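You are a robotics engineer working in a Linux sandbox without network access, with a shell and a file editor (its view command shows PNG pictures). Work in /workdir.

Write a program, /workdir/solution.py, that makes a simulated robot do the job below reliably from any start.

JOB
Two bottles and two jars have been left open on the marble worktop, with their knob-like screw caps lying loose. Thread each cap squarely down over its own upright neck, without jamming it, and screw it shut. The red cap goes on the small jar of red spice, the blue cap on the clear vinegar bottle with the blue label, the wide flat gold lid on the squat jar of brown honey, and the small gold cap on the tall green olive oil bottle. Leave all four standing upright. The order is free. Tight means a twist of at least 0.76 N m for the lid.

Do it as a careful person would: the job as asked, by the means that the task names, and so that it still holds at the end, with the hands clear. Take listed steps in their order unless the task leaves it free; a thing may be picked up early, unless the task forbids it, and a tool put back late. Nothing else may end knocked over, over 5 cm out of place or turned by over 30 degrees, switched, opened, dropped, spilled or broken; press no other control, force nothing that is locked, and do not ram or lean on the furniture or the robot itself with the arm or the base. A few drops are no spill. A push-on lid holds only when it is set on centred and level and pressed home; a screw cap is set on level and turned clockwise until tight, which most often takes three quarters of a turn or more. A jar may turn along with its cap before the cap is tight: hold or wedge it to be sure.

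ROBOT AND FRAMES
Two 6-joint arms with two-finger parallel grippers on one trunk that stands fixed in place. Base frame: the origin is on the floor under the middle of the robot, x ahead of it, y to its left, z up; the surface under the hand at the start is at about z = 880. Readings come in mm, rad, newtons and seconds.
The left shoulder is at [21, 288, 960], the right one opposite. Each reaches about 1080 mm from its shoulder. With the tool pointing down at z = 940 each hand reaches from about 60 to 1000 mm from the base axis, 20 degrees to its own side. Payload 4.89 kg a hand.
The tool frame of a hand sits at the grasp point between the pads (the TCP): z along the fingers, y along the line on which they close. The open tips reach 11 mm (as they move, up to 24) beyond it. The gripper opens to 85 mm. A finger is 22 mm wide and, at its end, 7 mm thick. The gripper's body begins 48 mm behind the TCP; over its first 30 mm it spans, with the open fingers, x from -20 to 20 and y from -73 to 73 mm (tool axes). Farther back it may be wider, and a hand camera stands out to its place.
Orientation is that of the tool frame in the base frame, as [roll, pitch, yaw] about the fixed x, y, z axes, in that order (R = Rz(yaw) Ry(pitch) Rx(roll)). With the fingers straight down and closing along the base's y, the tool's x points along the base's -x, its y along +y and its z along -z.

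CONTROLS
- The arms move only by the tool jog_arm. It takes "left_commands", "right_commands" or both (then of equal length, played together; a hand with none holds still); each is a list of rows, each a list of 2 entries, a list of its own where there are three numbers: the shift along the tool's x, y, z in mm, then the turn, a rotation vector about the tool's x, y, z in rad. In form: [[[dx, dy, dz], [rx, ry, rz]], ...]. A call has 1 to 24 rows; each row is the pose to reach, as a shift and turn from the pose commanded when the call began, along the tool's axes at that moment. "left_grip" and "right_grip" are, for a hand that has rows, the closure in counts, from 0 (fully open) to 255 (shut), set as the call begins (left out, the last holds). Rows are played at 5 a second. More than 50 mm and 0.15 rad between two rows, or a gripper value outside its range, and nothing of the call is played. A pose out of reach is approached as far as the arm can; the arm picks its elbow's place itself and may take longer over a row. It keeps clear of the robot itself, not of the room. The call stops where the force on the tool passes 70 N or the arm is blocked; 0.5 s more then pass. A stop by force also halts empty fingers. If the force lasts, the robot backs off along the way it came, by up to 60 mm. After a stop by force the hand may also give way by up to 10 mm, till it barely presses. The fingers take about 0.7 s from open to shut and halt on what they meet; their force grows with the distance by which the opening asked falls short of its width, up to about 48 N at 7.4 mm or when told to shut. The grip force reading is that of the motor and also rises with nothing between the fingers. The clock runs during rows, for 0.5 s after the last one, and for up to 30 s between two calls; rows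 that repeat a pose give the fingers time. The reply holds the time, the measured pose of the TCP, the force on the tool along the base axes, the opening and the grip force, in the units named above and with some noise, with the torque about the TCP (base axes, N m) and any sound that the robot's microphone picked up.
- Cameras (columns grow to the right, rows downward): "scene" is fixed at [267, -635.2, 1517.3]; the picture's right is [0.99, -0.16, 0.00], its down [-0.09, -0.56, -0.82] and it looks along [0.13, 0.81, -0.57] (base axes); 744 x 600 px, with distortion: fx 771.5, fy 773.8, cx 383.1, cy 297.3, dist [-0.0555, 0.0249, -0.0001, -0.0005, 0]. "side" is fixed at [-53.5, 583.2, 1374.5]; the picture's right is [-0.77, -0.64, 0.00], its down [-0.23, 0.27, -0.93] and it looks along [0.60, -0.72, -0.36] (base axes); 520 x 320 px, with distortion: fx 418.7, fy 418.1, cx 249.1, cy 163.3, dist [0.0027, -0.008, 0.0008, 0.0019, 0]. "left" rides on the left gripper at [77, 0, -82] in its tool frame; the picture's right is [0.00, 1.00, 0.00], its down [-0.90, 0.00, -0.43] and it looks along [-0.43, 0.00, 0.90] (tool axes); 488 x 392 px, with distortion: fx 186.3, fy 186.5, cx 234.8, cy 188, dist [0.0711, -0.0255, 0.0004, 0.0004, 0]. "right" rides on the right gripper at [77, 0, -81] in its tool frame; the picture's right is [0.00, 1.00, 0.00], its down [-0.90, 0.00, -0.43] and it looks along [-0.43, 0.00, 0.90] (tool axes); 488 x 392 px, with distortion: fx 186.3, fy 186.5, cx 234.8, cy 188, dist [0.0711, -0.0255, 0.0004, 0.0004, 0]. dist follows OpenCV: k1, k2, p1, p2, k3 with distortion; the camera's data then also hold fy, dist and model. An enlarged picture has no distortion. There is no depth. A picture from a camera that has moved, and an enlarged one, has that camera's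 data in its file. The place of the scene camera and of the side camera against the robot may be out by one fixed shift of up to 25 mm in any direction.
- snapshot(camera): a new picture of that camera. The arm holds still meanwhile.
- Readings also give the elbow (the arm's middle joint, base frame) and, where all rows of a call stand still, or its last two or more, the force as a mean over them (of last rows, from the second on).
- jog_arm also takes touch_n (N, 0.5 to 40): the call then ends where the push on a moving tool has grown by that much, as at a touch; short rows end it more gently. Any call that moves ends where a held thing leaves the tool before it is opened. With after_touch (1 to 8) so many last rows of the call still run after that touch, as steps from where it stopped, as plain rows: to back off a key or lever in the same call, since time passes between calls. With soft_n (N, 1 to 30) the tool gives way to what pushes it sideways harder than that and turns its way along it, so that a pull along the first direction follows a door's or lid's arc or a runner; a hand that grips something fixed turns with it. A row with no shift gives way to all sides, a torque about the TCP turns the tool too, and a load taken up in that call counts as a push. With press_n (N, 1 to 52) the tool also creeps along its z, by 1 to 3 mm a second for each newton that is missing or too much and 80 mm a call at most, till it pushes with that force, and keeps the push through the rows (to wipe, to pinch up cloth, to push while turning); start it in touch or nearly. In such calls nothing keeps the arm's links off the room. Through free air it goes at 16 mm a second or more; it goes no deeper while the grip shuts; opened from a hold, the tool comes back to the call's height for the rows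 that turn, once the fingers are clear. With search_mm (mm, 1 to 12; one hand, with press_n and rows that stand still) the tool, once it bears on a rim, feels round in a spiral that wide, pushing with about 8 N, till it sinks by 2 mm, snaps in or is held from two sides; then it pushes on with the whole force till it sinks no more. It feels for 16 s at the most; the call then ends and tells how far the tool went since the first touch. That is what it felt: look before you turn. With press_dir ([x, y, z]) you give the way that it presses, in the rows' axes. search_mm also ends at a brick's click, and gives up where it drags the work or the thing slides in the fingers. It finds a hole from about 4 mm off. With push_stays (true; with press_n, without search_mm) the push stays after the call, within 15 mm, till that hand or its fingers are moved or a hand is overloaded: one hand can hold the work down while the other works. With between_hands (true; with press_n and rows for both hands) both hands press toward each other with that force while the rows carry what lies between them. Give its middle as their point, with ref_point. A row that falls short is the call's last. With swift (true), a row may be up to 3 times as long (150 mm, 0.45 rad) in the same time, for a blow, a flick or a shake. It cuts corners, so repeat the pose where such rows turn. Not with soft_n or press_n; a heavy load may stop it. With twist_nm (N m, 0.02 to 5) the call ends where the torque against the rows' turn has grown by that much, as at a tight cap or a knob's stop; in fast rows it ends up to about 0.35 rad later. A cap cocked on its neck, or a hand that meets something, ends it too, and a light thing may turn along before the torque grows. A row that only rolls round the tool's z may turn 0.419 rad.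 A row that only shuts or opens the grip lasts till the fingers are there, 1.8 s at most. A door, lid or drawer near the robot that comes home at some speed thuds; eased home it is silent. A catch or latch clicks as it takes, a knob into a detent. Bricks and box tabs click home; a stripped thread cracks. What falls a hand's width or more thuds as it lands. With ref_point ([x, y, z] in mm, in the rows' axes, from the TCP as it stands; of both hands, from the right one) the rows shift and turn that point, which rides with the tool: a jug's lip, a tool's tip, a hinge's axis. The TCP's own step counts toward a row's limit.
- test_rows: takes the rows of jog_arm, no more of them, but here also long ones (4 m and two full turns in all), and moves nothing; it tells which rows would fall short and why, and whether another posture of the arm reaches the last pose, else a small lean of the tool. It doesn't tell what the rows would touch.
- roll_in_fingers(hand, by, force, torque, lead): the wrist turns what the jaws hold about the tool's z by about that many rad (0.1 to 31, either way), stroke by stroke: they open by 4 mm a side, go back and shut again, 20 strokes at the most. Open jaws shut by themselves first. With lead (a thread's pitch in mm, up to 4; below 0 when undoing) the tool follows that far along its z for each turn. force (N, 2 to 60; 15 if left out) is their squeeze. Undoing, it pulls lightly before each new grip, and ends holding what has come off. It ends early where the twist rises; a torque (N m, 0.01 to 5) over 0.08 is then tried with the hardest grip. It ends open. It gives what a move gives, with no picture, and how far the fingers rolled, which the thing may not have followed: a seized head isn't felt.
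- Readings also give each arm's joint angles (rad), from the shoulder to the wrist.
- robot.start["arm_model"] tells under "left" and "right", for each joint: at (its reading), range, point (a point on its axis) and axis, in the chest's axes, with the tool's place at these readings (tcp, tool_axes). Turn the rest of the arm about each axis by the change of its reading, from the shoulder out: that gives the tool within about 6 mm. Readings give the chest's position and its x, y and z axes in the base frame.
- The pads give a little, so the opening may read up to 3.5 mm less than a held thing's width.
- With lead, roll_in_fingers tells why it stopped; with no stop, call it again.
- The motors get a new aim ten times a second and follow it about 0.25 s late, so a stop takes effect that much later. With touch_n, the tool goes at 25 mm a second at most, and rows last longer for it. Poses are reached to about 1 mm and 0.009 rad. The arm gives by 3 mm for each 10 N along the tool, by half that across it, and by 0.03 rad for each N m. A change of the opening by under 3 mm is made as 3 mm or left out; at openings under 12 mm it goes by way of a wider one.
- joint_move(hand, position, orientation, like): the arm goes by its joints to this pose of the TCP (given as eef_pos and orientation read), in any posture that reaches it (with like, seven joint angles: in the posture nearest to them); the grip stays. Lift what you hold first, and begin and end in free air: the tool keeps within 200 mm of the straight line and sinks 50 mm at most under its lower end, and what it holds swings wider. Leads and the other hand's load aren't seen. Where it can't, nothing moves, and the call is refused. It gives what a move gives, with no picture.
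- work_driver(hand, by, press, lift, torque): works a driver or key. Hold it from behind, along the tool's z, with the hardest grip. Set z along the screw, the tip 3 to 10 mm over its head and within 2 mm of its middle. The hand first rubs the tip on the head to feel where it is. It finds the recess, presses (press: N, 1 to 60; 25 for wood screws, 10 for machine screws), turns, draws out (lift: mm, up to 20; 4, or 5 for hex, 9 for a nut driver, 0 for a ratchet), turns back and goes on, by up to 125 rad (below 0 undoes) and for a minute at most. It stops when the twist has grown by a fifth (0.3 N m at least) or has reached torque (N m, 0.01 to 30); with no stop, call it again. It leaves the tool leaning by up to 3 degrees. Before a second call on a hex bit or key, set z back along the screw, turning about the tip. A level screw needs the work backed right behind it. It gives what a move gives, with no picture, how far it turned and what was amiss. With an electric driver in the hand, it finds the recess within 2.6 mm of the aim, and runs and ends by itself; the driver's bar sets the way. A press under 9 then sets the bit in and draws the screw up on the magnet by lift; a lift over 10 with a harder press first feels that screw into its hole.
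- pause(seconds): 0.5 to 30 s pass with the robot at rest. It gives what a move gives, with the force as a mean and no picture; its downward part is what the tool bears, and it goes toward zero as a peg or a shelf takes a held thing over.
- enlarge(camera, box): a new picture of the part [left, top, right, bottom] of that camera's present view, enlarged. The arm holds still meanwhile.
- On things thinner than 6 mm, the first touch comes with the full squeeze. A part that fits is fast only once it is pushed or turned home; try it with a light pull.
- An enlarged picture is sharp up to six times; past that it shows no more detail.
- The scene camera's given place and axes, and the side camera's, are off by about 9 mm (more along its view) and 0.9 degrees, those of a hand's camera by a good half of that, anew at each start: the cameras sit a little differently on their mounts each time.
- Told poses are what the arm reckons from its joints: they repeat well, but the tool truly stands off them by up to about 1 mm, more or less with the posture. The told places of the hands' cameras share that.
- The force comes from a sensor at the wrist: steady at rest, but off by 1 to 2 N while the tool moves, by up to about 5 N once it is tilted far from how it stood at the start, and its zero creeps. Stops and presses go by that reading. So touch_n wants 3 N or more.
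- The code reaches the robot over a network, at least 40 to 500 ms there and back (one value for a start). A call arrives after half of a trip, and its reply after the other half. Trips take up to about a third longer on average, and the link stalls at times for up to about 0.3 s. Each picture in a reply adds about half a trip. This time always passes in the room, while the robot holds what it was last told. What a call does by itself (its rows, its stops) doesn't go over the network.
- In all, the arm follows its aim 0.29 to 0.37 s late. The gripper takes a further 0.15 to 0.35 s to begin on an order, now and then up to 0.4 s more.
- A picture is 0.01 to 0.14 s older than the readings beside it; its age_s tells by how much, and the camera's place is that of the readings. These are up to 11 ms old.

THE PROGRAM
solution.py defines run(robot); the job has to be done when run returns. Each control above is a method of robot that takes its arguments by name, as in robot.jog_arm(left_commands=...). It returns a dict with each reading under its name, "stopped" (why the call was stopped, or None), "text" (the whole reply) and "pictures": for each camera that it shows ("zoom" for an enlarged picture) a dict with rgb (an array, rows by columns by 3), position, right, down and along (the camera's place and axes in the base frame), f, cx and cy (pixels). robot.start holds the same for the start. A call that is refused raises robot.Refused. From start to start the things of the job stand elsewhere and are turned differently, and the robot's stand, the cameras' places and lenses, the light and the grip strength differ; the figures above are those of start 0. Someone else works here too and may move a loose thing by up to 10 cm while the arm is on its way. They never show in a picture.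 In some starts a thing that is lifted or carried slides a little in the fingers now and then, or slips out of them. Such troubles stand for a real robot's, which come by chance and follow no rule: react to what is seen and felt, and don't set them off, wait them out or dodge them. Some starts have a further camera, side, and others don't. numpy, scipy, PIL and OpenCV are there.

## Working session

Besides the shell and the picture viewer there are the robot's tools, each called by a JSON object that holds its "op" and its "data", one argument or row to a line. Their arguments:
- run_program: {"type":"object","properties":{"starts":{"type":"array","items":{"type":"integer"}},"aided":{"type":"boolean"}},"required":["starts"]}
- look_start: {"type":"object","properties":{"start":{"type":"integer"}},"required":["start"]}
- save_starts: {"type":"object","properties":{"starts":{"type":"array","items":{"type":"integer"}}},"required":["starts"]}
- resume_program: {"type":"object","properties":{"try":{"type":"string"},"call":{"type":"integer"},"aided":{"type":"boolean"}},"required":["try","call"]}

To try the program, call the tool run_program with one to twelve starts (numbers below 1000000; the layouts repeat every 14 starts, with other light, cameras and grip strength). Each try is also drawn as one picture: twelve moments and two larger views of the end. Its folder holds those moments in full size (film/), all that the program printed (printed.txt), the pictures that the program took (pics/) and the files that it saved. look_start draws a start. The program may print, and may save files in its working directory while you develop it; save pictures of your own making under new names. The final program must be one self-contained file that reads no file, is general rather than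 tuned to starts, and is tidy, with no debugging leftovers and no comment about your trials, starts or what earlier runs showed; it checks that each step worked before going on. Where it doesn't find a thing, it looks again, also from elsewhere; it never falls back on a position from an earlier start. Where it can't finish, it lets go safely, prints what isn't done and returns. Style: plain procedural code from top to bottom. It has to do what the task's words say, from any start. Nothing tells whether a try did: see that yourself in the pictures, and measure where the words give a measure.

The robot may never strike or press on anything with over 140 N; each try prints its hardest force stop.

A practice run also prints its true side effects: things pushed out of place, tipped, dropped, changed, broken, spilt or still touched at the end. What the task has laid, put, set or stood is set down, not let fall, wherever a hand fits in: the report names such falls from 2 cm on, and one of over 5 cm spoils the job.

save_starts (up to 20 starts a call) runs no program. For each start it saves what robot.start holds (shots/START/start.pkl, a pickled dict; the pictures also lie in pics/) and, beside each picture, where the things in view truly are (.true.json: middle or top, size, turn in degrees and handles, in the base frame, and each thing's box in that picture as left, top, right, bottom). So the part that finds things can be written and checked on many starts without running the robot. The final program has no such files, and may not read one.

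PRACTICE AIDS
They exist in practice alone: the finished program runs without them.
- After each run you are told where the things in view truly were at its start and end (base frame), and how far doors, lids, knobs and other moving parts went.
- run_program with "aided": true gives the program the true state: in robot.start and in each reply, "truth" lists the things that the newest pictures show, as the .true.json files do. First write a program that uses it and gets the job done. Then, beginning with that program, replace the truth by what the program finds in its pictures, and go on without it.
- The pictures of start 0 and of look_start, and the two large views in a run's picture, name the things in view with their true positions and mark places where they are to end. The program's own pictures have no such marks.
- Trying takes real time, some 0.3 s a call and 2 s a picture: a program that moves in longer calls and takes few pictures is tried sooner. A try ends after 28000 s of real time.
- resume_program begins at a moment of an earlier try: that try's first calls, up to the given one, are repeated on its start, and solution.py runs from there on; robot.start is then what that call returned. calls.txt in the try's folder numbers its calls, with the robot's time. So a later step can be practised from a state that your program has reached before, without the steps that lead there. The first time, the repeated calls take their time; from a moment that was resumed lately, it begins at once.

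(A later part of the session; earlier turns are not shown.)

```bash
cd /workdir; ls runs | tail -12; for s in 4 7 12 20; do echo == $s; ls runs/028_start$s; grep -v '^C ' runs/028_start$s/log.txt | cut -c1-200 | head -90; done
```

```text
024_start32
025_start29
026_start25
026_start33
027_start12
027_start4
027_start7
027_start9
028_start12
028_start20
028_start4
028_start7
== 4
calls.txt
film
film.png
log.txt
pics
printed.txt
solution.py
views.pkl
T spice jar=(442,-123,930,28,0) honey jar=(474,6,928,-170,0) bottle of=(449,-247,996,113,0) olive oil=(494,206,1024,177,0) gold=(380,220,890,90,0) LID=(380,100,887,90,0)
MOUNT [-1.1065 -2.1775 -1.0826 -0.0032 -0.0009  0.0024 -0.4302]
MOUNT [ 0.4432 -0.5153 -3.367   0.0019  0.0086  0.0025 -0.3218]
FIND vinegar bottle [ 449.4 -246.8] 0.53@449,-247 0.51@450,-247 0.53@449,-247 0.21@430,-179
FIND spice jar [ 442.1 -122.1] 0.59@442,-122 0.18@377,-31 0.55@442,-121 0.59@442,-122
FIND oil bottle [494.4 207.4] 0.45@494,207 0.45@494,207 0.45@494,207 0.41@495,207
FIND honey jar [472.8   7. ] 0.54@473,7 0.17@565,-595 0.13@572,-601 0.54@473,7
FIND blue cap [ 369.9 -149.4] 0.78@370,-149 0.04@474,-195 0.10@471,-300 0.15@480,-340
FIND red cap [370.   -9.5] 0.86@370,-9 0.52@694,-298 0.30@626,-298 0.17@447,-101
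FIND gold lid [379.8 100.6] 0.74@380,101 0.31@372,221 0.45@379,109 0.45@382,103
FIND small gold cap [380.5 221.9] 0.76@380,222 0.07@381,51 0.29@598,-550 0.08@358,139
SIGHT [380.  100.5] [ 0.1 -0.1] 0.59
LIE gold lid ('upright', None) truth (380.0, 100.0, 887.0, 90.0, 0)
SPOT [374.89862201 150.        ] 16
SPOT [374.89862201 150.        ] 16
FIND vinegar bottle [ 449.  -247.2] 0.51@449,-247 0.51@449,-247 0.51@449,-247 0.26@384,-200
FIND spice jar [ 441.5 -122.1] 0.59@442,-122 0.21@375,-32 0.54@442,-121 0.59@442,-122
FIND oil bottle [494.9 207.1] 0.47@495,207 0.47@495,207 0.47@495,207 0.23@497,207
FIND honey jar [473.    7.3] 0.17@565,-596 0.53@473,7 0.14@572,-602 0.53@473,7
FIND blue cap [ 369.8 -149.6] 0.78@370,-150 0.04@470,-194 0.11@471,-298 0.16@480,-341
FIND red cap [369.9  -9.2] 0.86@370,-9 0.17@448,-101 0.18@368,-18 0.10@370,6
FIND gold lid [374.6 149.6] 0.74@375,150 0.29@372,221 0.46@378,151 0.29@378,137
FIND small gold cap [380.2 221.7] 0.78@380,222 0.14@396,98 0.18@379,232 0.07@326,117
SIGHT [378.6 220.4] [-1.6 -1.3] 0.35
LIE small gold cap ('upright', None) truth (380.0, 220.0, 890.0, 90.0, 0)
SPOT [349.89862201  75.        ] 19
FIND vinegar bottle [ 449.1 -246.8] 0.51@449,-247 0.50@449,-247 0.51@449,-247 0.23@429,-179
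FIND spice jar [ 441.4 -122.8] 0.59@441,-123 0.17@375,-28 0.55@442,-121 0.59@441,-123
FIND oil bottle [493.7 207. ] 0.46@494,207 0.46@494,207 0.46@494,207 0.21@497,207
FIND honey jar [473.    6.8] 0.16@565,-597 0.53@473,7 0.13@572,-600 0.53@473,7
FIND blue cap [ 369.9 -149.4] 0.78@370,-149 0.04@468,-194 0.11@470,-297 0.18@481,-340
FIND red cap [369.9  -9.3] 0.86@370,-9 0.17@449,-101 0.17@367,-19 0.11@371,6
FIND gold lid [374.3 149.6] 0.74@374,150 0.25@357,82 0.40@375,155 0.25@380,150
FIND small gold cap [351.6  80.9] 0.48@352,81 0.17@396,100 0.11@326,118 0.14@352,189
SIGHT [375.  149.3] [ 0.6 -0.3] 0.61
UNLIKE gold lid 0.203 first round 0.59
LIE gold lid ('upside down', None) truth (375.0, 149.0, 887.0, -166.0, 180)
SPOT [349.89862201  50.        ] 16
PRINT Trouble: the fingers missed the gold lid
TB shut_on:984 < lift_cap:1023 < fetch_cap:1066 < next_step:1486 < one_round:1344 < run:1355
FIND vinegar bottle [ 448.9 -247. ] 0.52@449,-247 0.52@449,-247 0.51@449,-247 0.21@428,-180
FIND spice jar [ 441.9 -122.2] 0.60@442,-122 0.22@377,-33 0.55@442,-121 0.60@442,-122
FIND oil bottle [494.6 207.2] 0.50@495,207 0.50@495,207 0.50@495,207 0.24@497,208
FIND honey jar [473.1   7.1] 0.53@473,7 0.17@565,-597 0.13@571,-600 0.53@473,7
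FIND blue cap [ 369.9 -149.5] 0.77@370,-150 0.02@473,-195 0.10@470,-299 0.16@479,-339
FIND red cap [370.7 -12. ] 0.86@371,-12 0.17@448,-100 0.11@369,-23 0.12@373,25
FIND gold lid [325.3  25.6] 0.72@325,26 0.22@348,75 0.14@350,69 0.02@327,4
FIND small gold cap [353.   79.8] 0.46@353,80 0.11@374,23 0.10@287,2 0.10@337,-24
SIGHT [370.8 -11.9] [0.1 0.1] 0.6
LIE red cap ('upright', None) truth (371.0, -13.0, 889.0, 90.0, 0)
SPOT [ 374.89862201 -350.        ] 24
FIND vinegar bottle [ 449.8 -246.9] 0.55@450,-247 0.55@450,-247 0.55@450,-247 0.21@430,-179
FIND spice jar [ 442.  -122.1] 0.59@442,-122 0.14@384,-326 0.54@442,-121 0.59@442,-122
FIND oil bottle [494.2 207.8] 0.45@494,208 0.45@494,208 0.45@494,208 0.22@497,207
FIND honey jar [472.8   7.3] 0.18@566,-597 0.52@473,7 0.15@571,-601 0.52@473,7
FIND blue cap [ 369.9 -149.3] 0.77@370,-149 0.03@469,-195 0.09@472,-298 0.16@481,-342
FIND red cap [ 375.6 -349.2] 0.43@376,-349 0.19@448,-100 0.24@377,-336 0.15@451,-160
FIND gold lid [325.4  25.6] 0.72@325,26 0.21@348,76 0.15@348,70 0.40@330,26
FIND small gold cap [351.8  80.7] 0.48@352,81 0.02@363,3 0.09@287,1 0.09@347,-26
SIGHT [325.3  24.8] [-0.1 -0.8] 0.58
UNLIKE gold lid 0.176 first round 0.59
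LIE gold lid ('upside down', None) truth (325.0, 24.0, 887.0, -152.0, 180)
SPOT [374.89862201 250.        ] 16
PRINT Trouble: the fingers missed the gold lid
TB shut_on:984 < lift_cap:1023 < fetch_cap:1066 < next_step:1486 < one_round:1344 < run:1355
FIND vinegar bottle [ 449.6 -247.4] 0.52@450,-247 0.51@449,-248 0.52@450,-247 0.21@383,-205
FIND spice jar [ 442. -122.] 0.61@442,-122 0.15@383,-326 0.56@442,-121 0.61@442,-122
FIND oil bottle [494.2 207.2] 0.46@494,207 0.46@494,207 0.36@493,205 0.42@495,207
FIND honey jar [473.1   6.9] 0.54@473,7 0.17@564,-597 0.14@572,-600 0.54@473,7
FIND blue cap [ 369.9 -149.6] 0.78@370,-150 0.03@470,-195 0.09@472,-295 0.15@482,-340
FIND red cap [ 375.1 -348.8] 0.44@375,-349 0.17@448,-101 0.21@380,-337 0.17@450,-159
FIND gold lid [387.5 219.4] 0.75@388,219 0.26@358,76 0.47@387,213 0.09@371,213
FIND small gold cap [351.9  80.6] 0.45@352,81 0.09@384,170 0.08@410,173 0.12@366,105
SIGHT [352.2  77.7] [ 0.2 -2.9] 0.26
UNLIKE small gold cap 0.162 first round 0.35
LIE small gold cap ('upside down', None) truth (351.0, 74.0, 896.0, -14.0, 90)
PRINT Trouble: the fingers missed the small gold cap
TB shut_on:984 < lift_cap:1023 < pick_cap:1035 < fetch_cap:1058 < next_step:1486 < one_round:1344 < run:1355
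FIND vinegar bottle [ 448.9 -246.6] 0.52@449,-247 0.50@449,-247 0.52@449,-247 0.21@383,-205
FIND spice jar [ 441.8 -121.8] 0.59@442,-122 0.16@383,-325 0.55@442,-121 0.59@442,-122
FIND oil bottle [494.7 207.5] 0.46@495,208 0.46@495,208 0.18@492,203 0.22@497,207
FIND honey jar [473.1   7.6] 0.17@565,-598 0.53@473,8 0.14@571,-602 0.53@473,8
FIND blue cap [ 369.8 -149.3] 0.78@370,-149 0.03@471,-195 0.10@471,-297 0.15@481,-339
FIND red cap [ 374.5 -348.4] 0.44@375,-348 0.16@448,-101 0.23@383,-337 0.16@452,-159
FIND gold lid [387.4 219.2] 0.75@387,219 0.24@347,75 0.48@387,212 0.09@369,212
FIND small gold cap [351.7  76.2] 0.46@352,76 0.14@384,168 0.10@353,191 0.13@428,202
SIGHT [387.6 218.7] [ 0.2 -0.5] 0.58
UNLIKE gold lid 0.201 first round 0.59
LIE gold lid ('upside down', None) truth (388.0, 219.0, 887.0, 159.0, 180)
SPOT [349.89862201   0.        ] 19
== 7
calls.txt
film
film.png
log.txt
pics
printed.txt
solution.py
views.pkl
T spice jar=(420,-23,930,-122,0) honey jar=(512,136,928,77,0) bottle of=(478,-279,996,-65,0) olive oil=(509,303,1024,57,0) LID=(380,150,887,90,0) gold=(380,270,890,90,0) blue=(370,-100,889,90,0) red=(
MOUNT [-0.4671  1.1767 -8.3035  0.0047 -0.0101  0.0037 -0.5713]
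MOUNT [-2.8654  5.2915 10.2968  0.0019 -0.0033 -0.0037  0.2536]
FIND vinegar bottle [ 478.8 -277.8] 0.47@479,-278 0.45@478,-277 0.47@479,-278 0.19@415,-207
FIND spice jar [419.6 -22.7] 0.62@420,-23 0.17@379,12 0.25@377,88 0.46@420,-25
FIND oil bottle [508.4 303.3] 0.46@508,303 0.45@509,303 0.46@508,303 0.16@507,299
FIND honey jar [510.3 135. ] 0.52@510,135 0.25@570,-558 0.34@609,-601 0.34@609,-601
FIND blue cap [ 369.9 -100.1] 0.80@370,-100 0.11@510,-386 0.08@444,-320 0.10@477,-349
FIND red cap [369.7  39.5] 0.87@370,40 0.50@700,-192 0.15@423,-69 0.26@620,-250
FIND gold lid [379.3 149.4] 0.74@379,149 0.24@372,270 0.53@382,149 0.55@381,152
FIND small gold cap [380.  269.3] 0.77@380,269 0.26@598,-502 0.10@687,-614 0.17@603,-514
SIGHT [379.1 150.3] [-0.2  0.9] 0.6
LIE gold lid ('upright', None) truth (380.0, 150.0, 887.0, 90.0, 0)
SPOT [374.58487343 200.        ] 24
SPOT [374.58487343 200.        ] 24
FIND vinegar bottle [ 478.7 -278.1] 0.47@479,-278 0.44@478,-277 0.47@479,-278 0.19@415,-207
FIND spice jar [419.9 -22.5] 0.59@420,-23 0.18@376,40 0.19@373,87 0.46@420,-25
FIND oil bottle [508.9 303.5] 0.46@509,304 0.44@509,304 0.46@509,304 0.18@506,298
FIND honey jar [510.7 135.5] 0.54@511,136 0.24@567,-557 0.34@610,-601 0.34@610,-601
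FIND blue cap [ 370.1 -100.3] 0.80@370,-100 0.09@507,-385 0.07@478,-348 0.07@436,-297
FIND red cap [370.   39.6] 0.87@370,40 0.14@422,-70 0.10@369,54 0.11@368,30
FIND gold lid [374.9 197.8] 0.75@375,198 0.24@373,271 0.48@378,198 0.45@377,191
FIND small gold cap [380.2 269.5] 0.78@380,270 0.16@394,148 0.14@381,270 -0.01@334,188
SIGHT [378.7 270.4] [-1.5  0.9] 0.36
LIE small gold cap ('upright', None) truth (380.0, 270.0, 890.0, 90.0, 0)
SPOT [ 374.58487343 -200.        ] 22
PRINT Trouble: there is no clear way for the left hand
TB travel:329 < put_cap_down:1044 < next_step:1484 < one_round:1344 < run:1355
FIND vinegar bottle [ 478.6 -278.6] 0.46@479,-279 0.46@479,-279 0.44@479,-279 0.17@437,-205
FIND spice jar [419.8 -23. ] 0.61@420,-23 0.18@375,40 0.46@420,-24 0.57@420,-22
FIND oil bottle [508.4 303. ] 0.46@508,303 0.46@508,303 0.46@508,303 0.14@523,265
FIND honey jar [509.9 135.5] 0.54@510,136 0.25@569,-556 0.34@610,-602 0.34@610,-602
FIND blue cap [ 370.3 -100.3] 0.81@370,-100 0.12@507,-384 0.07@480,-350 0.04@447,-322
FIND red cap [369.7  39.5] 0.87@370,40 0.14@425,-68 0.10@370,54 0.12@367,31
FIND gold lid [374.7 197.5] 0.75@375,198 0.49@378,198 0.44@377,191 0.13@375,214
SPOT [ 374.58487343 -250.        ] 27
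FIND vinegar bottle [ 478.2 -278.5] 0.46@478,-279 0.43@478,-278 0.43@479,-279 0.46@478,-279
FIND spice jar [419.6 -22.5] 0.62@420,-22 0.18@379,11 0.20@374,86 0.45@420,-24
FIND oil bottle [508.6 303. ] 0.47@509,303 0.46@509,303 0.47@509,303 0.17@506,299
FIND honey jar [510.2 134.9] 0.53@510,135 0.24@566,-556 0.34@610,-602 0.34@610,-602
FIND blue cap [ 370.  -100.1] 0.80@370,-100 0.10@506,-385 0.09@476,-349 0.05@448,-321
FIND red cap [369.8  39.7] 0.87@370,40 0.13@422,-68 0.10@368,54 0.11@369,31
FIND gold lid [375.  198.2] 0.74@375,198 0.26@392,-236 0.48@378,198 0.43@377,191
FIND small gold cap [ 396.5 -236.9] 0.78@396,-237 0.21@395,-229 0.14@363,153 0.10@385,181
SIGHT [369.4  40.6] [-0.4  0.9] 0.57
LIE red cap ('upright', None) truth (370.0, 40.0, 889.0, 90.0, 0)
SPOT [ 349.58487343 -175.        ] 16
PRINT Trouble: there is no clear way for the left hand
TB travel:329 < put_cap_down:1044 < fetch_cap:1062 < next_step:1486 < one_round:1344 < run:1355
FIND vinegar bottle [ 479.  -278.5] 0.45@479,-279 0.43@479,-278 0.43@479,-279 0.45@479,-279
FIND spice jar [419.7 -23.4] 0.62@420,-23 0.47@420,-25 0.14@606,-203 0.58@420,-21
FIND oil bottle [509.  303.4] 0.47@509,303 0.46@509,304 0.47@509,303 0.18@507,299
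FIND honey jar [510.2 135.5] 0.53@510,136 0.24@568,-556 0.34@609,-600 0.34@609,-600
FIND blue cap [ 370.  -100.3] 0.79@370,-100 0.10@511,-386 0.08@478,-349 0.09@431,-293
FIND gold lid [374.9 197.9] 0.75@375,198 0.26@392,-235 0.49@378,198 0.45@377,191
FIND small gold cap [ 396.3 -236.8] 0.77@396,-237 0.21@395,-229 0.12@362,151 0.10@385,180
SPOT [ 374.58487343 -175.        ] 31
FIND vinegar bottle [ 478.9 -277.9] 0.46@479,-278 0.44@479,-278 0.26@475,-278 0.19@416,-207
FIND spice jar [419.5 -22.6] 0.62@419,-23 0.18@395,-193 0.60@419,-23 0.15@387,-172
FIND oil bottle [508.7 303.3] 0.46@509,303 0.46@509,304 0.46@509,303 0.14@523,266
FIND honey jar [510.5 135.6] 0.52@511,136 0.24@569,-556 0.35@610,-602 0.35@610,-602
FIND blue cap [ 370.  -100.1] 0.80@370,-100 0.10@508,-384 0.08@444,-320 0.08@478,-348
FIND red cap [ 382.6 -181.8] 0.88@383,-182 0.13@425,-67 0.13@382,-194 0.13@383,-181
FIND gold lid [374.7 198.1] 0.75@375,198 0.21@390,-234 0.48@378,198 0.44@377,191
FIND small gold cap [ 396.4 -236.9] 0.77@396,-237 0.25@398,-236 0.14@360,151 0.15@396,-239
SIGHT [ 396.2 -235.1] [-0.2  1.8] 0.43
UNLIKE small gold cap 0.035 first round 0.36
LIE small gold cap ('upright', None) truth (396.0, -236.0, 890.0, 39.0, 0)
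SPOT [ 349.58487343 -250.        ] 20
FIND vinegar bottle [ 478.8 -278. ] 0.47@479,-278 0.45@479,-277 0.44@479,-279 0.47@479,-278
FIND spice jar [419.6 -22.5] 0.62@420,-23 0.17@388,-198 0.60@420,-23 0.16@386,-173
FIND oil bottle [509.1 303.5] 0.48@509,303 0.48@509,303 0.48@509,303 0.13@523,267
FIND honey jar [510.3 135.6] 0.51@510,136 0.24@569,-557 0.34@609,-601 0.34@609,-601
FIND blue cap [ 370.  -100.1] 0.80@370,-100 0.10@506,-381 0.08@476,-343 0.09@434,-292
FIND red cap [ 382.8 -181.7] 0.87@383,-182 0.14@424,-68 0.15@380,-190 0.14@383,-181
FIND gold lid [374.7 198.2] 0.75@375,198 0.25@342,-248 0.48@379,199 0.44@377,190
FIND small gold cap [ 349.9 -246.9] 0.48@350,-247 0.14@395,149 0.15@354,-249 0.15@353,239
SIGHT [375.1 198.8] [0.4 0.6] 0.61
UNLIKE gold lid 0.177 first round 0.6
LIE gold lid ('upside down', None) truth (375.0, 199.0, 887.0, 103.0, 180)
SPOT [374.58487343 225.        ] 30
PRINT Trouble: the fingers missed the gold lid
TB shut_on:984 < lift_cap:1023 < fetch_cap:1066 < next_step:1486 < one_round:1344 < run:1355
FIND vinegar bottle [ 477.9 -278.6] 0.48@478,-279 0.45@478,-278 0.46@478,-279 0.18@416,-207
FIND spice jar [419.6 -22.3] 0.62@420,-22 0.19@389,-197 0.16@384,-173 0.46@420,-24
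FIND oil bottle [508.3 303.8] 0.49@508,304 0.48@508,304 0.49@508,304 0.13@521,267
FIND honey jar [509.8 135.5] 0.53@510,135 0.25@571,-558 0.34@610,-602 0.34@610,-602
FIND blue cap [ 369.9 -100.2] 0.78@370,-100 0.11@506,-385 0.08@476,-346 0.08@441,-320
FIND red cap [ 382.6 -181.8] 0.87@383,-182 0.13@425,-69 0.15@380,-190 0.14@383,-180
FIND gold lid [384.4 188.9] 0.73@384,189 0.26@342,-248 0.50@387,189 0.47@385,184
== 12
calls.txt
film
film.png
log.txt
pics
printed.txt
solution.py
views.pkl
T spice jar=(397,-49,930,-150,0) honey jar=(479,134,928,-102,0) bottle of=(500,-59,996,-126,0) olive oil=(434,267,1024,168,0) blue=(320,-150,889,90,0) red=(320,-10,889,90,0) gold=(330,220,890,90,0) LI
MOUNT [-0.2052  2.2145  1.3191  0.0078 -0.0044 -0.0071 -0.9414]
MOUNT [-1.0172 -3.0236 13.0862 -0.004   0.0094  0.0056 -0.3605]
FIND vinegar bottle [498.5 -60.1] 0.41@498,-60 0.35@499,-58 0.40@499,-60 0.11@468,-78
FIND spice jar [396.9 -48.9] 0.58@397,-49 0.20@335,-31 0.58@397,-49 0.58@397,-49
FIND oil bottle [435.  267.2] 0.51@435,267 0.51@435,267 0.51@435,267 0.18@414,327
FIND honey jar [477.3 133.5] 0.53@477,134 0.22@523,-602 0.53@477,134 0.31@562,-566
FIND blue cap [ 319.8 -149.8] 0.80@320,-150 0.14@500,-11 0.07@468,-21 0.06@539,-112
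FIND red cap [319.7  -9.9] 0.87@320,-10 0.30@650,-301 0.16@319,-19 0.20@396,-67
FIND gold lid [330.5  99.6] 0.75@330,100 0.28@322,220 0.42@330,109 0.34@334,101
FIND small gold cap [330.  219.4] 0.76@330,219 0.05@363,48 0.20@332,221 0.17@622,-624
SIGHT [329.3 100.8] [-1.2  1.2] 0.58
LIE gold lid ('upright', None) truth (330.0, 100.0, 887.0, 90.0, 0)
SPOT [324.94558525 150.        ] 21
PRINT Trouble: the gold lid has slipped out of the fingers
TB play:251 < travel:326 < put_cap_down:1044 < fetch_cap:1062 < next_step:1486 < one_round:1344 < run:1355
FIND vinegar bottle [499.4 -59.1] 0.43@499,-59 0.43@499,-59 0.43@499,-59 0.35@500,-61
FIND spice jar [396.8 -48.7] 0.58@397,-49 0.27@336,-0 0.57@397,-48 0.25@336,0
FIND oil bottle [435. 267.] 0.51@435,267 0.28@434,268 0.51@435,267 0.20@430,268
FIND honey jar [477.  132.8] 0.53@477,133 0.21@524,-600 0.31@562,-567 0.53@477,133
FIND blue cap [ 319.9 -149.7] 0.80@320,-150 0.12@501,-11 0.08@456,-68 0.08@507,-7
FIND red cap [319.8 -10. ] 0.87@320,-10 0.22@321,3 0.21@396,-66 0.11@287,17
FIND gold lid [326.6  58.2] 0.75@327,58 0.28@322,220 0.51@328,59 0.34@328,47
FIND small gold cap [330.2 219. ] 0.75@330,219 0.08@325,6 0.20@333,221 0.14@345,106
SIGHT [329.1 219.6] [-1.1  0.5] 0.38
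LIE small gold cap ('upright', None) truth (330.0, 220.0, 890.0, 90.0, 0)
SPOT [324.94558525 125.        ] 17
FIND vinegar bottle [499.5 -60.1] 0.42@500,-60 0.41@499,-59 0.42@500,-60 0.35@500,-61
FIND spice jar [396.8 -48.6] 0.60@397,-49 0.29@335,0 0.58@397,-48 0.27@336,1
FIND oil bottle [434.4 266.8] 0.49@434,267 0.49@434,267 0.49@434,267 0.19@416,328
FIND honey jar [477.  132.9] 0.52@477,133 0.21@523,-601 0.31@563,-568 0.52@477,133
FIND blue cap [ 320.  -149.8] 0.80@320,-150 0.09@492,-37 0.07@503,-6 0.07@318,-160
FIND red cap [319.8 -10.1] 0.88@320,-10 0.23@323,4 0.21@397,-67 0.10@284,16
FIND gold lid [325.9  58. ] 0.74@326,58 0.30@326,121 0.50@329,59 0.33@326,48
FIND small gold cap [325.1 123. ] 0.47@325,123 0.11@364,13 0.15@335,129 0.13@350,98
SIGHT [324.9  59.1] [-1.   1.1] 0.6
UNLIKE gold lid 0.046 first round 0.58
LIE gold lid ('upright', None) truth (326.0, 58.0, 887.0, 74.0, 0)
SPOT [324.94558525 100.        ] 19
PRINT Trouble: the fingers missed the gold lid
TB shut_on:984 < lift_cap:1023 < fetch_cap:1066 < next_step:1486 < one_round:1344 < run:1355
FIND vinegar bottle [500.2 -58.7] 0.42@500,-59 0.36@500,-58 0.42@500,-59 0.34@499,-61
FIND spice jar [396.8 -48.7] 0.59@397,-49 0.21@336,-31 0.59@397,-48 0.18@335,-1
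FIND oil bottle [434.6 266.7] 0.51@435,267 0.51@435,267 0.51@435,267 0.38@475,299
FIND honey jar [476.7 133.3] 0.52@477,133 0.20@524,-600 0.30@562,-567 0.52@477,133
FIND blue cap [ 320.  -149.8] 0.80@320,-150 0.11@497,-12 0.07@505,-6 0.09@453,-68
FIND red cap [319.9 -10. ] 0.87@320,-10 0.17@320,-18 0.21@397,-67 0.08@321,7
FIND gold lid [347.6 116.6] 0.39@348,117 0.14@333,128 0.16@358,121 0.02@354,109
FIND small gold cap None 0.14@307,86 0.09@395,95 0.10@348,73 0.06@332,157
FIND vinegar bottle [500.2 -58.7] 0.42@500,-59 0.36@500,-58 0.42@500,-59 0.34@499,-61
FIND spice jar [396.9 -48.9] 0.55@397,-49 0.07@322,-20 0.47@397,-50 0.07@336,44
FIND oil bottle [434.5 266.8] 0.47@435,267 0.26@434,268 0.46@435,267 0.47@435,267
FIND honey jar [477.1 134. ] 0.48@477,134 0.22@550,-644 0.31@561,-566 0.31@552,-646
FIND blue cap [ 320.1 -149.9] 0.80@320,-150 0.04@317,-157 0.07@492,-8 0.08@467,-86
FIND red cap [320.   -9.9] 0.87@320,-10 0.15@400,-66 0.17@318,-16 0.08@321,5
FIND gold lid [348.6 119.2] 0.38@349,119 0.16@334,115 0.11@349,102 0.16@335,122
FIND small gold cap None 0.13@304,88 0.09@392,99 0.11@341,74 0.09@310,129
FIND vinegar bottle [499.9 -59. ] 0.43@500,-59 0.39@500,-58 0.42@500,-59 0.31@499,-61
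FIND spice jar [397.  -48.7] 0.57@397,-49 0.06@319,-21 0.48@397,-49 0.06@319,-21
FIND oil bottle [434.1 266.6] 0.49@434,267 0.27@434,267 0.49@434,267 0.49@434,267
FIND honey jar [477.5 133.7] 0.50@477,134 0.35@552,-647 0.11@524,-604 0.50@477,134
FIND blue cap [ 320.1 -149.6] 0.79@320,-150 0.03@318,-156 0.08@496,-9 0.05@501,-5
FIND red cap [319.8  -9.7] 0.85@320,-10 0.15@320,-15 0.12@398,-65 0.12@319,-10
FIND gold lid [347.3 117.2] 0.37@347,117 0.16@335,115 0.16@336,122 0.09@345,100
FIND small gold cap None 0.08@394,94 0.15@307,85 0.08@338,160 0.12@344,72
FIND vinegar bottle [499.9 -59. ] 0.43@500,-59 0.39@500,-58 0.42@500,-59 0.31@499,-61
FIND spice jar [397.  -48.7] 0.57@397,-49 0.06@319,-21 0.48@397,-49 0.06@319,-21
FIND oil bottle None 0.23@515,-513 0.23@326,-80 0.18@322,1 0.19@327,271
FIND honey jar [477.5 133.7] 0.50@477,134 0.35@552,-647 0.11@524,-604 0.50@477,134
FIND blue cap [ 320.1 -149.6] 0.79@320,-150 0.03@318,-156 0.08@496,-9 0.05@501,-5
FIND red cap [319.8  -9.7] 0.85@320,-10 0.15@320,-15 0.12@398,-65 0.12@319,-10
FIND gold lid [347.3 117.2] 0.37@347,117 0.16@335,115 0.16@336,122 0.09@345,100
SIGHT [320.   -9.1] [0.1 0.6] 0.62
LIE red cap ('upright', None) truth (320.0, -10.0, 889.0, 90.0, 0)
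SPOT [ 299.94558525 -100.        ] 19
SPOT [ 299.94558525 -100.        ] 19
FIND vinegar bottle [499.3 -59.6] 0.43@499,-60 0.36@500,-58 0.43@499,-59 0.36@500,-62
FIND spice jar [397.1 -49.1] 0.60@397,-49 0.20@320,-74 0.53@397,-50 0.17@316,-105
FIND oil bottle [434.6 267. ] 0.49@435,267 0.49@435,267 0.49@435,267 0.38@474,300
FIND honey jar [477.3 132.9] 0.51@477,133 0.21@523,-599 0.51@477,133 0.30@560,-566
FIND blue cap [ 320.  -149.7] 0.80@320,-150 0.13@501,-11 0.07@505,-7 0.05@317,-159
FIND red cap [ 300.4 -100.3] 0.89@300,-100 0.27@302,-90 0.15@399,-70 0.16@301,-97
FIND gold lid [348.6 115.1] 0.41@349,115 0.14@334,127 0.16@357,120 0.03@354,108
FIND small gold cap None 0.13@306,88 0.09@395,96 0.08@315,123 0.12@343,75
FIND vinegar bottle [499.3 -59.6] 0.43@499,-60 0.36@500,-58 0.43@499,-59 0.36@500,-62
FIND spice jar [396.6 -49. ] 0.54@397,-49 0.13@319,-105 0.48@397,-50 0.13@319,-105
FIND oil bottle [434.3 266.9] 0.46@434,267 0.25@434,267 0.46@434,267 0.46@434,267
FIND honey jar [476.8 133.7] 0.48@477,134 0.22@550,-644 0.31@561,-566 0.32@553,-647
FIND blue cap [ 320.1 -149.9] 0.80@320,-150 0.08@496,-8 0.04@315,-158 0.04@507,-9
FIND red cap [ 300.3 -100.3] 0.89@300,-100 0.30@301,-93 0.15@400,-67 0.19@301,-97
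== 20
calls.txt
film
film.png
log.txt
pics
printed.txt
solution.py
views.pkl
T spice jar=(425,-143,930,20,0) honey jar=(496,22,928,-7,0) bottle of=(411,-436,996,111,0) olive oil=(441,154,1024,99,0) gold=(330,170,890,90,0) LID=(330,50,887,90,0) blue=(320,-200,889,90,0) red=(320
MOUNT [-1.2461 -3.9342  2.8002  0.0046 -0.0068  0.0139 -0.681 ]
MOUNT [ 2.3578 -2.0093 14.0362 -0.0037  0.0015 -0.005  -0.0033]
FIND vinegar bottle [ 410.  -434.9] 0.60@410,-435 0.60@410,-435 0.20@404,-350 0.56@410,-435
FIND spice jar [ 424.3 -142.9] 0.60@424,-143 0.22@334,-73 0.53@424,-142 0.48@425,-145
FIND oil bottle [441.1 154.4] 0.50@441,154 0.50@441,154 0.37@442,154 0.26@441,156
FIND honey jar [494.4  21.6] 0.50@494,22 0.48@494,22 0.45@493,22 0.40@494,18
FIND blue cap [ 319.5 -200.4] 0.80@320,-200 0.19@402,-467 0.11@411,-554 0.26@413,-570
FIND red cap [319.2 -60.6] 0.86@319,-61 0.19@320,-60 0.19@427,-126 0.40@590,-352
FIND gold lid [329.6  49.3] 0.77@330,49 0.29@324,173 0.40@330,60 0.54@331,49
FIND small gold cap [329.7 169.5] 0.78@330,169 0.22@543,-609 0.37@542,-599 0.11@342,101
SIGHT [330.4  50.1] [0.8 0.8] 0.63
LIE gold lid ('upright', None) truth (330.0, 50.0, 887.0, 90.0, 0)
SPOT [ 299.55015213 -125.        ] 16
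PRINT Trouble: the fingers missed the gold lid
TB shut_on:984 < lift_cap:1023 < fetch_cap:1066 < next_step:1486 < one_round:1344 < run:1355
PRINT Trouble: an arm fell short of its pose
TB play:253 < glide:270 < rise:991 < withdraw:1183 < one_round:1334 < run:1355
PRINT Trouble: an arm fell short of its pose
TB play:253 < glide:270 < rise:991 < withdraw:1183 < one_round:1334 < run:1355
PRINT Trouble: an arm fell short of its pose
TB play:253 < glide:270 < rise:991 < withdraw:1183 < one_round:1334 < run:1355
PRINT Trouble: an arm fell short of its pose
TB play:253 < glide:270 < rise:991 < withdraw:1183 < one_round:1334 < run:1355
PRINT Trouble: an arm fell short of its pose
TB play:253 < glide:270 < rise:991 < withdraw:1183 < one_round:1334 < run:1355
PRINT Trouble: an arm fell short of its pose
TB play:253 < glide:270 < rise:991 < withdraw:1183 < one_round:1334 < run:1355
PRINT Trouble: an arm fell short of its pose
TB play:253 < glide:270 < rise:991 < withdraw:1183 < one_round:1334 < run:1355
PRINT Trouble: an arm fell short of its pose
TB play:253 < glide:270 < rise:991 < withdraw:1183 < one_round:1334 < run:1355
PRINT Trouble: an arm fell short of its pose
TB play:253 < glide:270 < rise:991 < withdraw:1183 < one_round:1334 < run:1355
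PRINT Trouble: an arm fell short of its pose
TB play:253 < glide:270 < rise:991 < withdraw:1183 < one_round:1334 < run:1355
PRINT Trouble: an arm fell short of its pose
TB play:253 < glide:270 < rise:991 < withdraw:1183 < one_round:1334 < run:1355
PRINT Trouble: an arm fell short of its pose
TB play:253 < glide:270 < rise:991 < withdraw:1183 < one_round:1334 < run:1355
PRINT Trouble: an arm fell short of its pose
TB play:253 < glide:270 < rise:991 < withdraw:1183 < one_round:1334 < run:1355
CRASH Traceback (most recent call last):
  File "solution.py", line 1355, in run
    if one_round(state):
       ~~~~~~~~~^^^^^^^
  File "solution.py", line 1334, in one_round
    withdraw(state)
    ~~~~~~~~^^^^^^^
  File "solution.py", line 1183, in withdraw
    rise(state, hand, 330)
    ~~~~^^^^^^^^^^^^^^^^^^
  File "solution.py", line 991, in rise
    glide(state, hand, np.append(place[:2], state['table'] + height), axes, 20)
    ~~~~~^^^^^^^^^^^^^^^^^^^^^^^^^^^^^^^^^^^^^^^^^^^^^^^^^^^^^^^^^^^^^^^^^^^^^^
  File "solution.py", line 270, in glide
    stopped = play(state, {hand: poses + poses[-1:]}, **options)
  File "solution.py", line 253, in play
    raise RuntimeError('an arm fell short of its pose')
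RuntimeError: an arm fell short of its pose

During handling of the above exception, another exception occurred:

Traceback (most recent call last):
  File "solution.py", line 1456, in run
    try: DBG_run(DBG_Robot(robot))
         ~~~~~~~^^^^^^^^^^^^^^^^^^
  File "solution.py", line 1358, in run
    print('Trouble:', trouble)
    ~~~~~^^^^^^^^^^^^^^^^^^^^^
  File "solution.py", line 1378, in print
    if DBG_S['troubles'] >= DBG_MAX_TROUBLES: raise ValueError('stop')
                                              ^^^^^^^^^^^^^^^^^^^^^^^^
ValueError: stop
```

```bash
cd /workdir/dev; cat dbg.py; cat h1.py
```

```text
import pickle, traceback, sys, re
np.set_printoptions(suppress=True, linewidth=200)
DBG_VIEWS = []
DBG_MAX_TROUBLES = 4
DBG_LOG = open('log.txt', 'w', buffering=1)
DBG_S = {'n': 0, 'truth': {}, 'troubles': 0}
_print = print
def L(*a): _print(*a, file=DBG_LOG)
def print(*a):
    L('PRINT', *a); _print(*a)
    if str(a[0]).startswith('Trouble'):
        L('TB', ' < '.join(f'{f.name}:{f.lineno}' for f in traceback.extract_tb(sys.exc_info()[2])[::-1]))
        DBG_S['state']['robot'].snapshot(camera='scene')
        DBG_S['troubles'] += 1
        if DBG_S['troubles'] >= DBG_MAX_TROUBLES: raise ValueError('stop')
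def DBG_truth(r, near=None):
    out = []
    for t in r.get('truth') or []:
        n = t['name']
        if n == 'egg': continue
        if n == 'lid': n = {32: 'blue', 39: 'red', 60: 'LID', 33: 'gold'}.get(int(round(max(t['size']))), 'lid?' + str(t['size']))
        v = (*t.get('centre', t.get('top', [0, 0, 0])), t.get('yaw', 0), t.get('tilt', 0))
        old = DBG_S['truth'].get(n)
        if old is None or max(abs(a - b) for a, b in zip(v, old)) >= 1:
            DBG_S['truth'][n] = v
            if old is None: out.append(f'{n[:9]}=({",".join(f"{x:.0f}" for x in v)})'); continue
            d = max(abs(a - b) for a, b in zip(v[:3], old[:3]))
            out.append(f'{n[:9]}{"!" if d > 8 else ":"}({",".join(f"{x:.0f}" for x in v)})')
    return ' '.join(out)
class DBG_Robot:
    def __init__(self, robot):
        self.r = robot; self.start = robot.start; self.Refused = robot.Refused
        L('T', DBG_truth(robot.start))
    def __getattr__(self, name):
        def call(**k):
            DBG_S['n'] += 1
            who = [f.name for f in traceback.extract_stack()[:-1] if f.filename.endswith('solution.py') and not f.name.startswith(('DBG', '<', 'run', 'one_round', 'next_step', 'play', 'wrapped', 'close_vessel', 'put_cap_on'))]
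            opts = {a: (round(b, 2) if isinstance(b, float) else b) for a, b in k.items() if not a.endswith('commands') and a not in ('box', 'position', 'orientation')}
            if 'like' in opts: opts['like'] = np.delete(np.round(opts['like'], 2), 2).tolist()
            try: r = getattr(self.r, name)(**k)
            except self.Refused as e:
                L('C', DBG_S['n'], '/'.join(who), name, opts, 'REFUSED', e); raise
            s = ''
            if 'left_eef_pos' in r and name in ('jog_arm', 'joint_move'):
                for h in HANDS:
                    if h + '_commands' in k or k.get('hand') == h:
                        s += f" {h[0].upper()}{r[h + '_eef_pos']} y{r[h + '_orientation'][2]:.2f} F{r[h + '_force']} T{r[h + '_wrist_torque'][2]} g{r[h + '_finger_gap']}/{r[h + '_gripper_force']:.0f}"
                    else:
                        s += f" ({h[0]} F{np.linalg.norm(r[h + '_force']):.0f} g{r[h + '_finger_gap']:.0f})"
            txt = [l for l in r['text'].split('\n') if l.strip() and not l.startswith(('left_', 'right_', 'chest', 'clock', 'left joints', 'right joints'))]
            L('C', DBG_S['n'], r.get('clock'), '/'.join(who), opts if opts else '', s, DBG_truth(r), txt if txt and name != 'enlarge' else '')
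            return r
        return call
def DBG_wrap(name, after):
    inner = globals()[name]
    def wrapped(*a, **k):
        out = inner(*a, **k); after(out, *a); return out
    globals()[name] = wrapped
def DBG_view(view, state, *a):
    DBG_S['state'] = state
    v = {k: x for k, x in view.items() if k != 'rgb'}
    v.update(png=cv2.imencode('.png', view['rgb'])[1], clock=state['now']['clock'], caller=sys._getframe(2).f_code.co_name, call=DBG_S['n'],
             place=dict(state['place']), capped=set(state['capped']), carried=dict(state['carried']), table=state['table'],
             mount={h: m.copy() for h, m in (state['mount'] or {}).items()}, truth=dict(DBG_S['truth']))
    DBG_VIEWS.append(v)
def DBG_plan(P, state, name):
    if not P: return L('PLAN', name, None)
    z = P['axes'][:, 2]
    L('PLAN', name, f"{P['capper']}: {P['score']:.0f} az{np.degrees(np.arctan2(z[1],z[0])):.0f} t{np.degrees(np.arcsin(-z[2])):.0f} u{P['axes'][2,0]:.0f} h{P['height']} n{len(P['rolls'])} w{P['wait'][0]}", P['way'][-1].round(2))
def DBG_ring(out, state, views, xy, *a):
    if len(views) == 1: L('SIGHT', out[0].round(1), (out[0] - xy).round(1), round(out[1], 2))
    else: DBG_S.setdefault('cands', []).append(f'{out[1]:.2f}@{out[0][0]:.0f},{out[0][1]:.0f}')
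DBG_wrap('picture', DBG_view)
DBG_wrap('plan_closing', DBG_plan)
DBG_wrap('ring_search', DBG_ring)
DBG_wrap('find', lambda out, state, views, name, found: L('FIND', name, None if out is None else out.round(1), *DBG_S.pop('cands', [])))
DBG_wrap('fit_mount', lambda out, views: L('MOUNT', None if out is None else out.round(4)))
DBG_wrap('plan_shift', lambda out, *a: L('SHIFT', out[0], out[1], out[3].round(1)))
DBG_wrap('top_of_cap', lambda out, *a: L('TOP', round(out, 1)))
DBG_wrap('tighten', lambda out, *a: L('TIGHTEN', out))
DBG_wrap('trim_mount', lambda out, state, hand, name: L('TRIM', hand, state['mount'][hand].round(3), state['place'][name].round(1), state.get('faces')))
def DBG_feel(out, state, hand, place, axes):
    L('FEEL', (out[0] - place).round(1), 'side', out[1].round(2), 'T', torque_of(state, hand), 'F', state['now'][hand + '_force'], 'at', out[0].round(1))
DBG_wrap('feel_down', DBG_feel)
def DBG_shades(out, state, view, cap, xy):
    if cap in state['first']: L('UNLIKE', cap, round(np.sqrt(np.mean((out - state['first'][cap]['shades']) ** 2)), 3), 'first round', round(state['first'][cap]['roundness'], 2))
DBG_wrap('shades_of', DBG_shades)
DBG_wrap('sight_cap', lambda out, state, hand, cap: L('LIE', cap, out, 'truth', DBG_S['truth'].get({'blue cap': 'blue', 'red cap': 'red', 'gold lid': 'LID', 'small gold cap': 'gold'}[cap])))
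DBG_wrap('box_of', lambda out, *a: L('BOX', out))
DBG_wrap('plan_spot', lambda out, *a: L('SPOT', out[0], out[1][:, 0].round(2)))
DBG_run = run
def run(robot):
    try: DBG_run(DBG_Robot(robot))
    except Exception:
        L('CRASH', traceback.format_exc()); _print(traceback.format_exc()[-300:])
    pickle.dump(DBG_VIEWS, open('views.pkl', 'wb'))

DBG_MAX_TROUBLES = 14
H_RNG = np.random.default_rng()
H_sight = sight
def sight(state, hand, name, roll=None):
    H_sight(state, hand, name, roll)
    if sys._getframe(1).f_code.co_name == 'seat_cap':
        a = H_RNG.uniform(0, 6.28); off = H_RNG.uniform(1.8, 3.0) * np.array([np.cos(a), np.sin(a)])
        L('BIAS', name, off.round(1), 'true about', state['place'][name].round(1)); state['place'][name] = state['place'][name] + off
H_DROPS = {c: 1 for c in CAPS}
H_seat = seat_cap
def seat_cap_(state, hand, name):
    cap = state['carried'][hand]
    if H_DROPS[cap]:
        H_DROPS[cap] -= 1
        p, a = state['aim'][hand]
        b = a @ turn('y', H_RNG.uniform(-0.6, 0.6)) @ turn('x', H_RNG.uniform(-0.2, 0.2))
        glide(state, hand, p + [10, 0, H_RNG.uniform(10, 60)], b)
        grip(state, hand, CAPS[cap]['width'] + 10); grip(state, hand, 0)
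    H_seat(state, hand, name)
seat_cap = seat_cap_
def close_vessel(state, plan): state['tight'].add(plan['name'])
```

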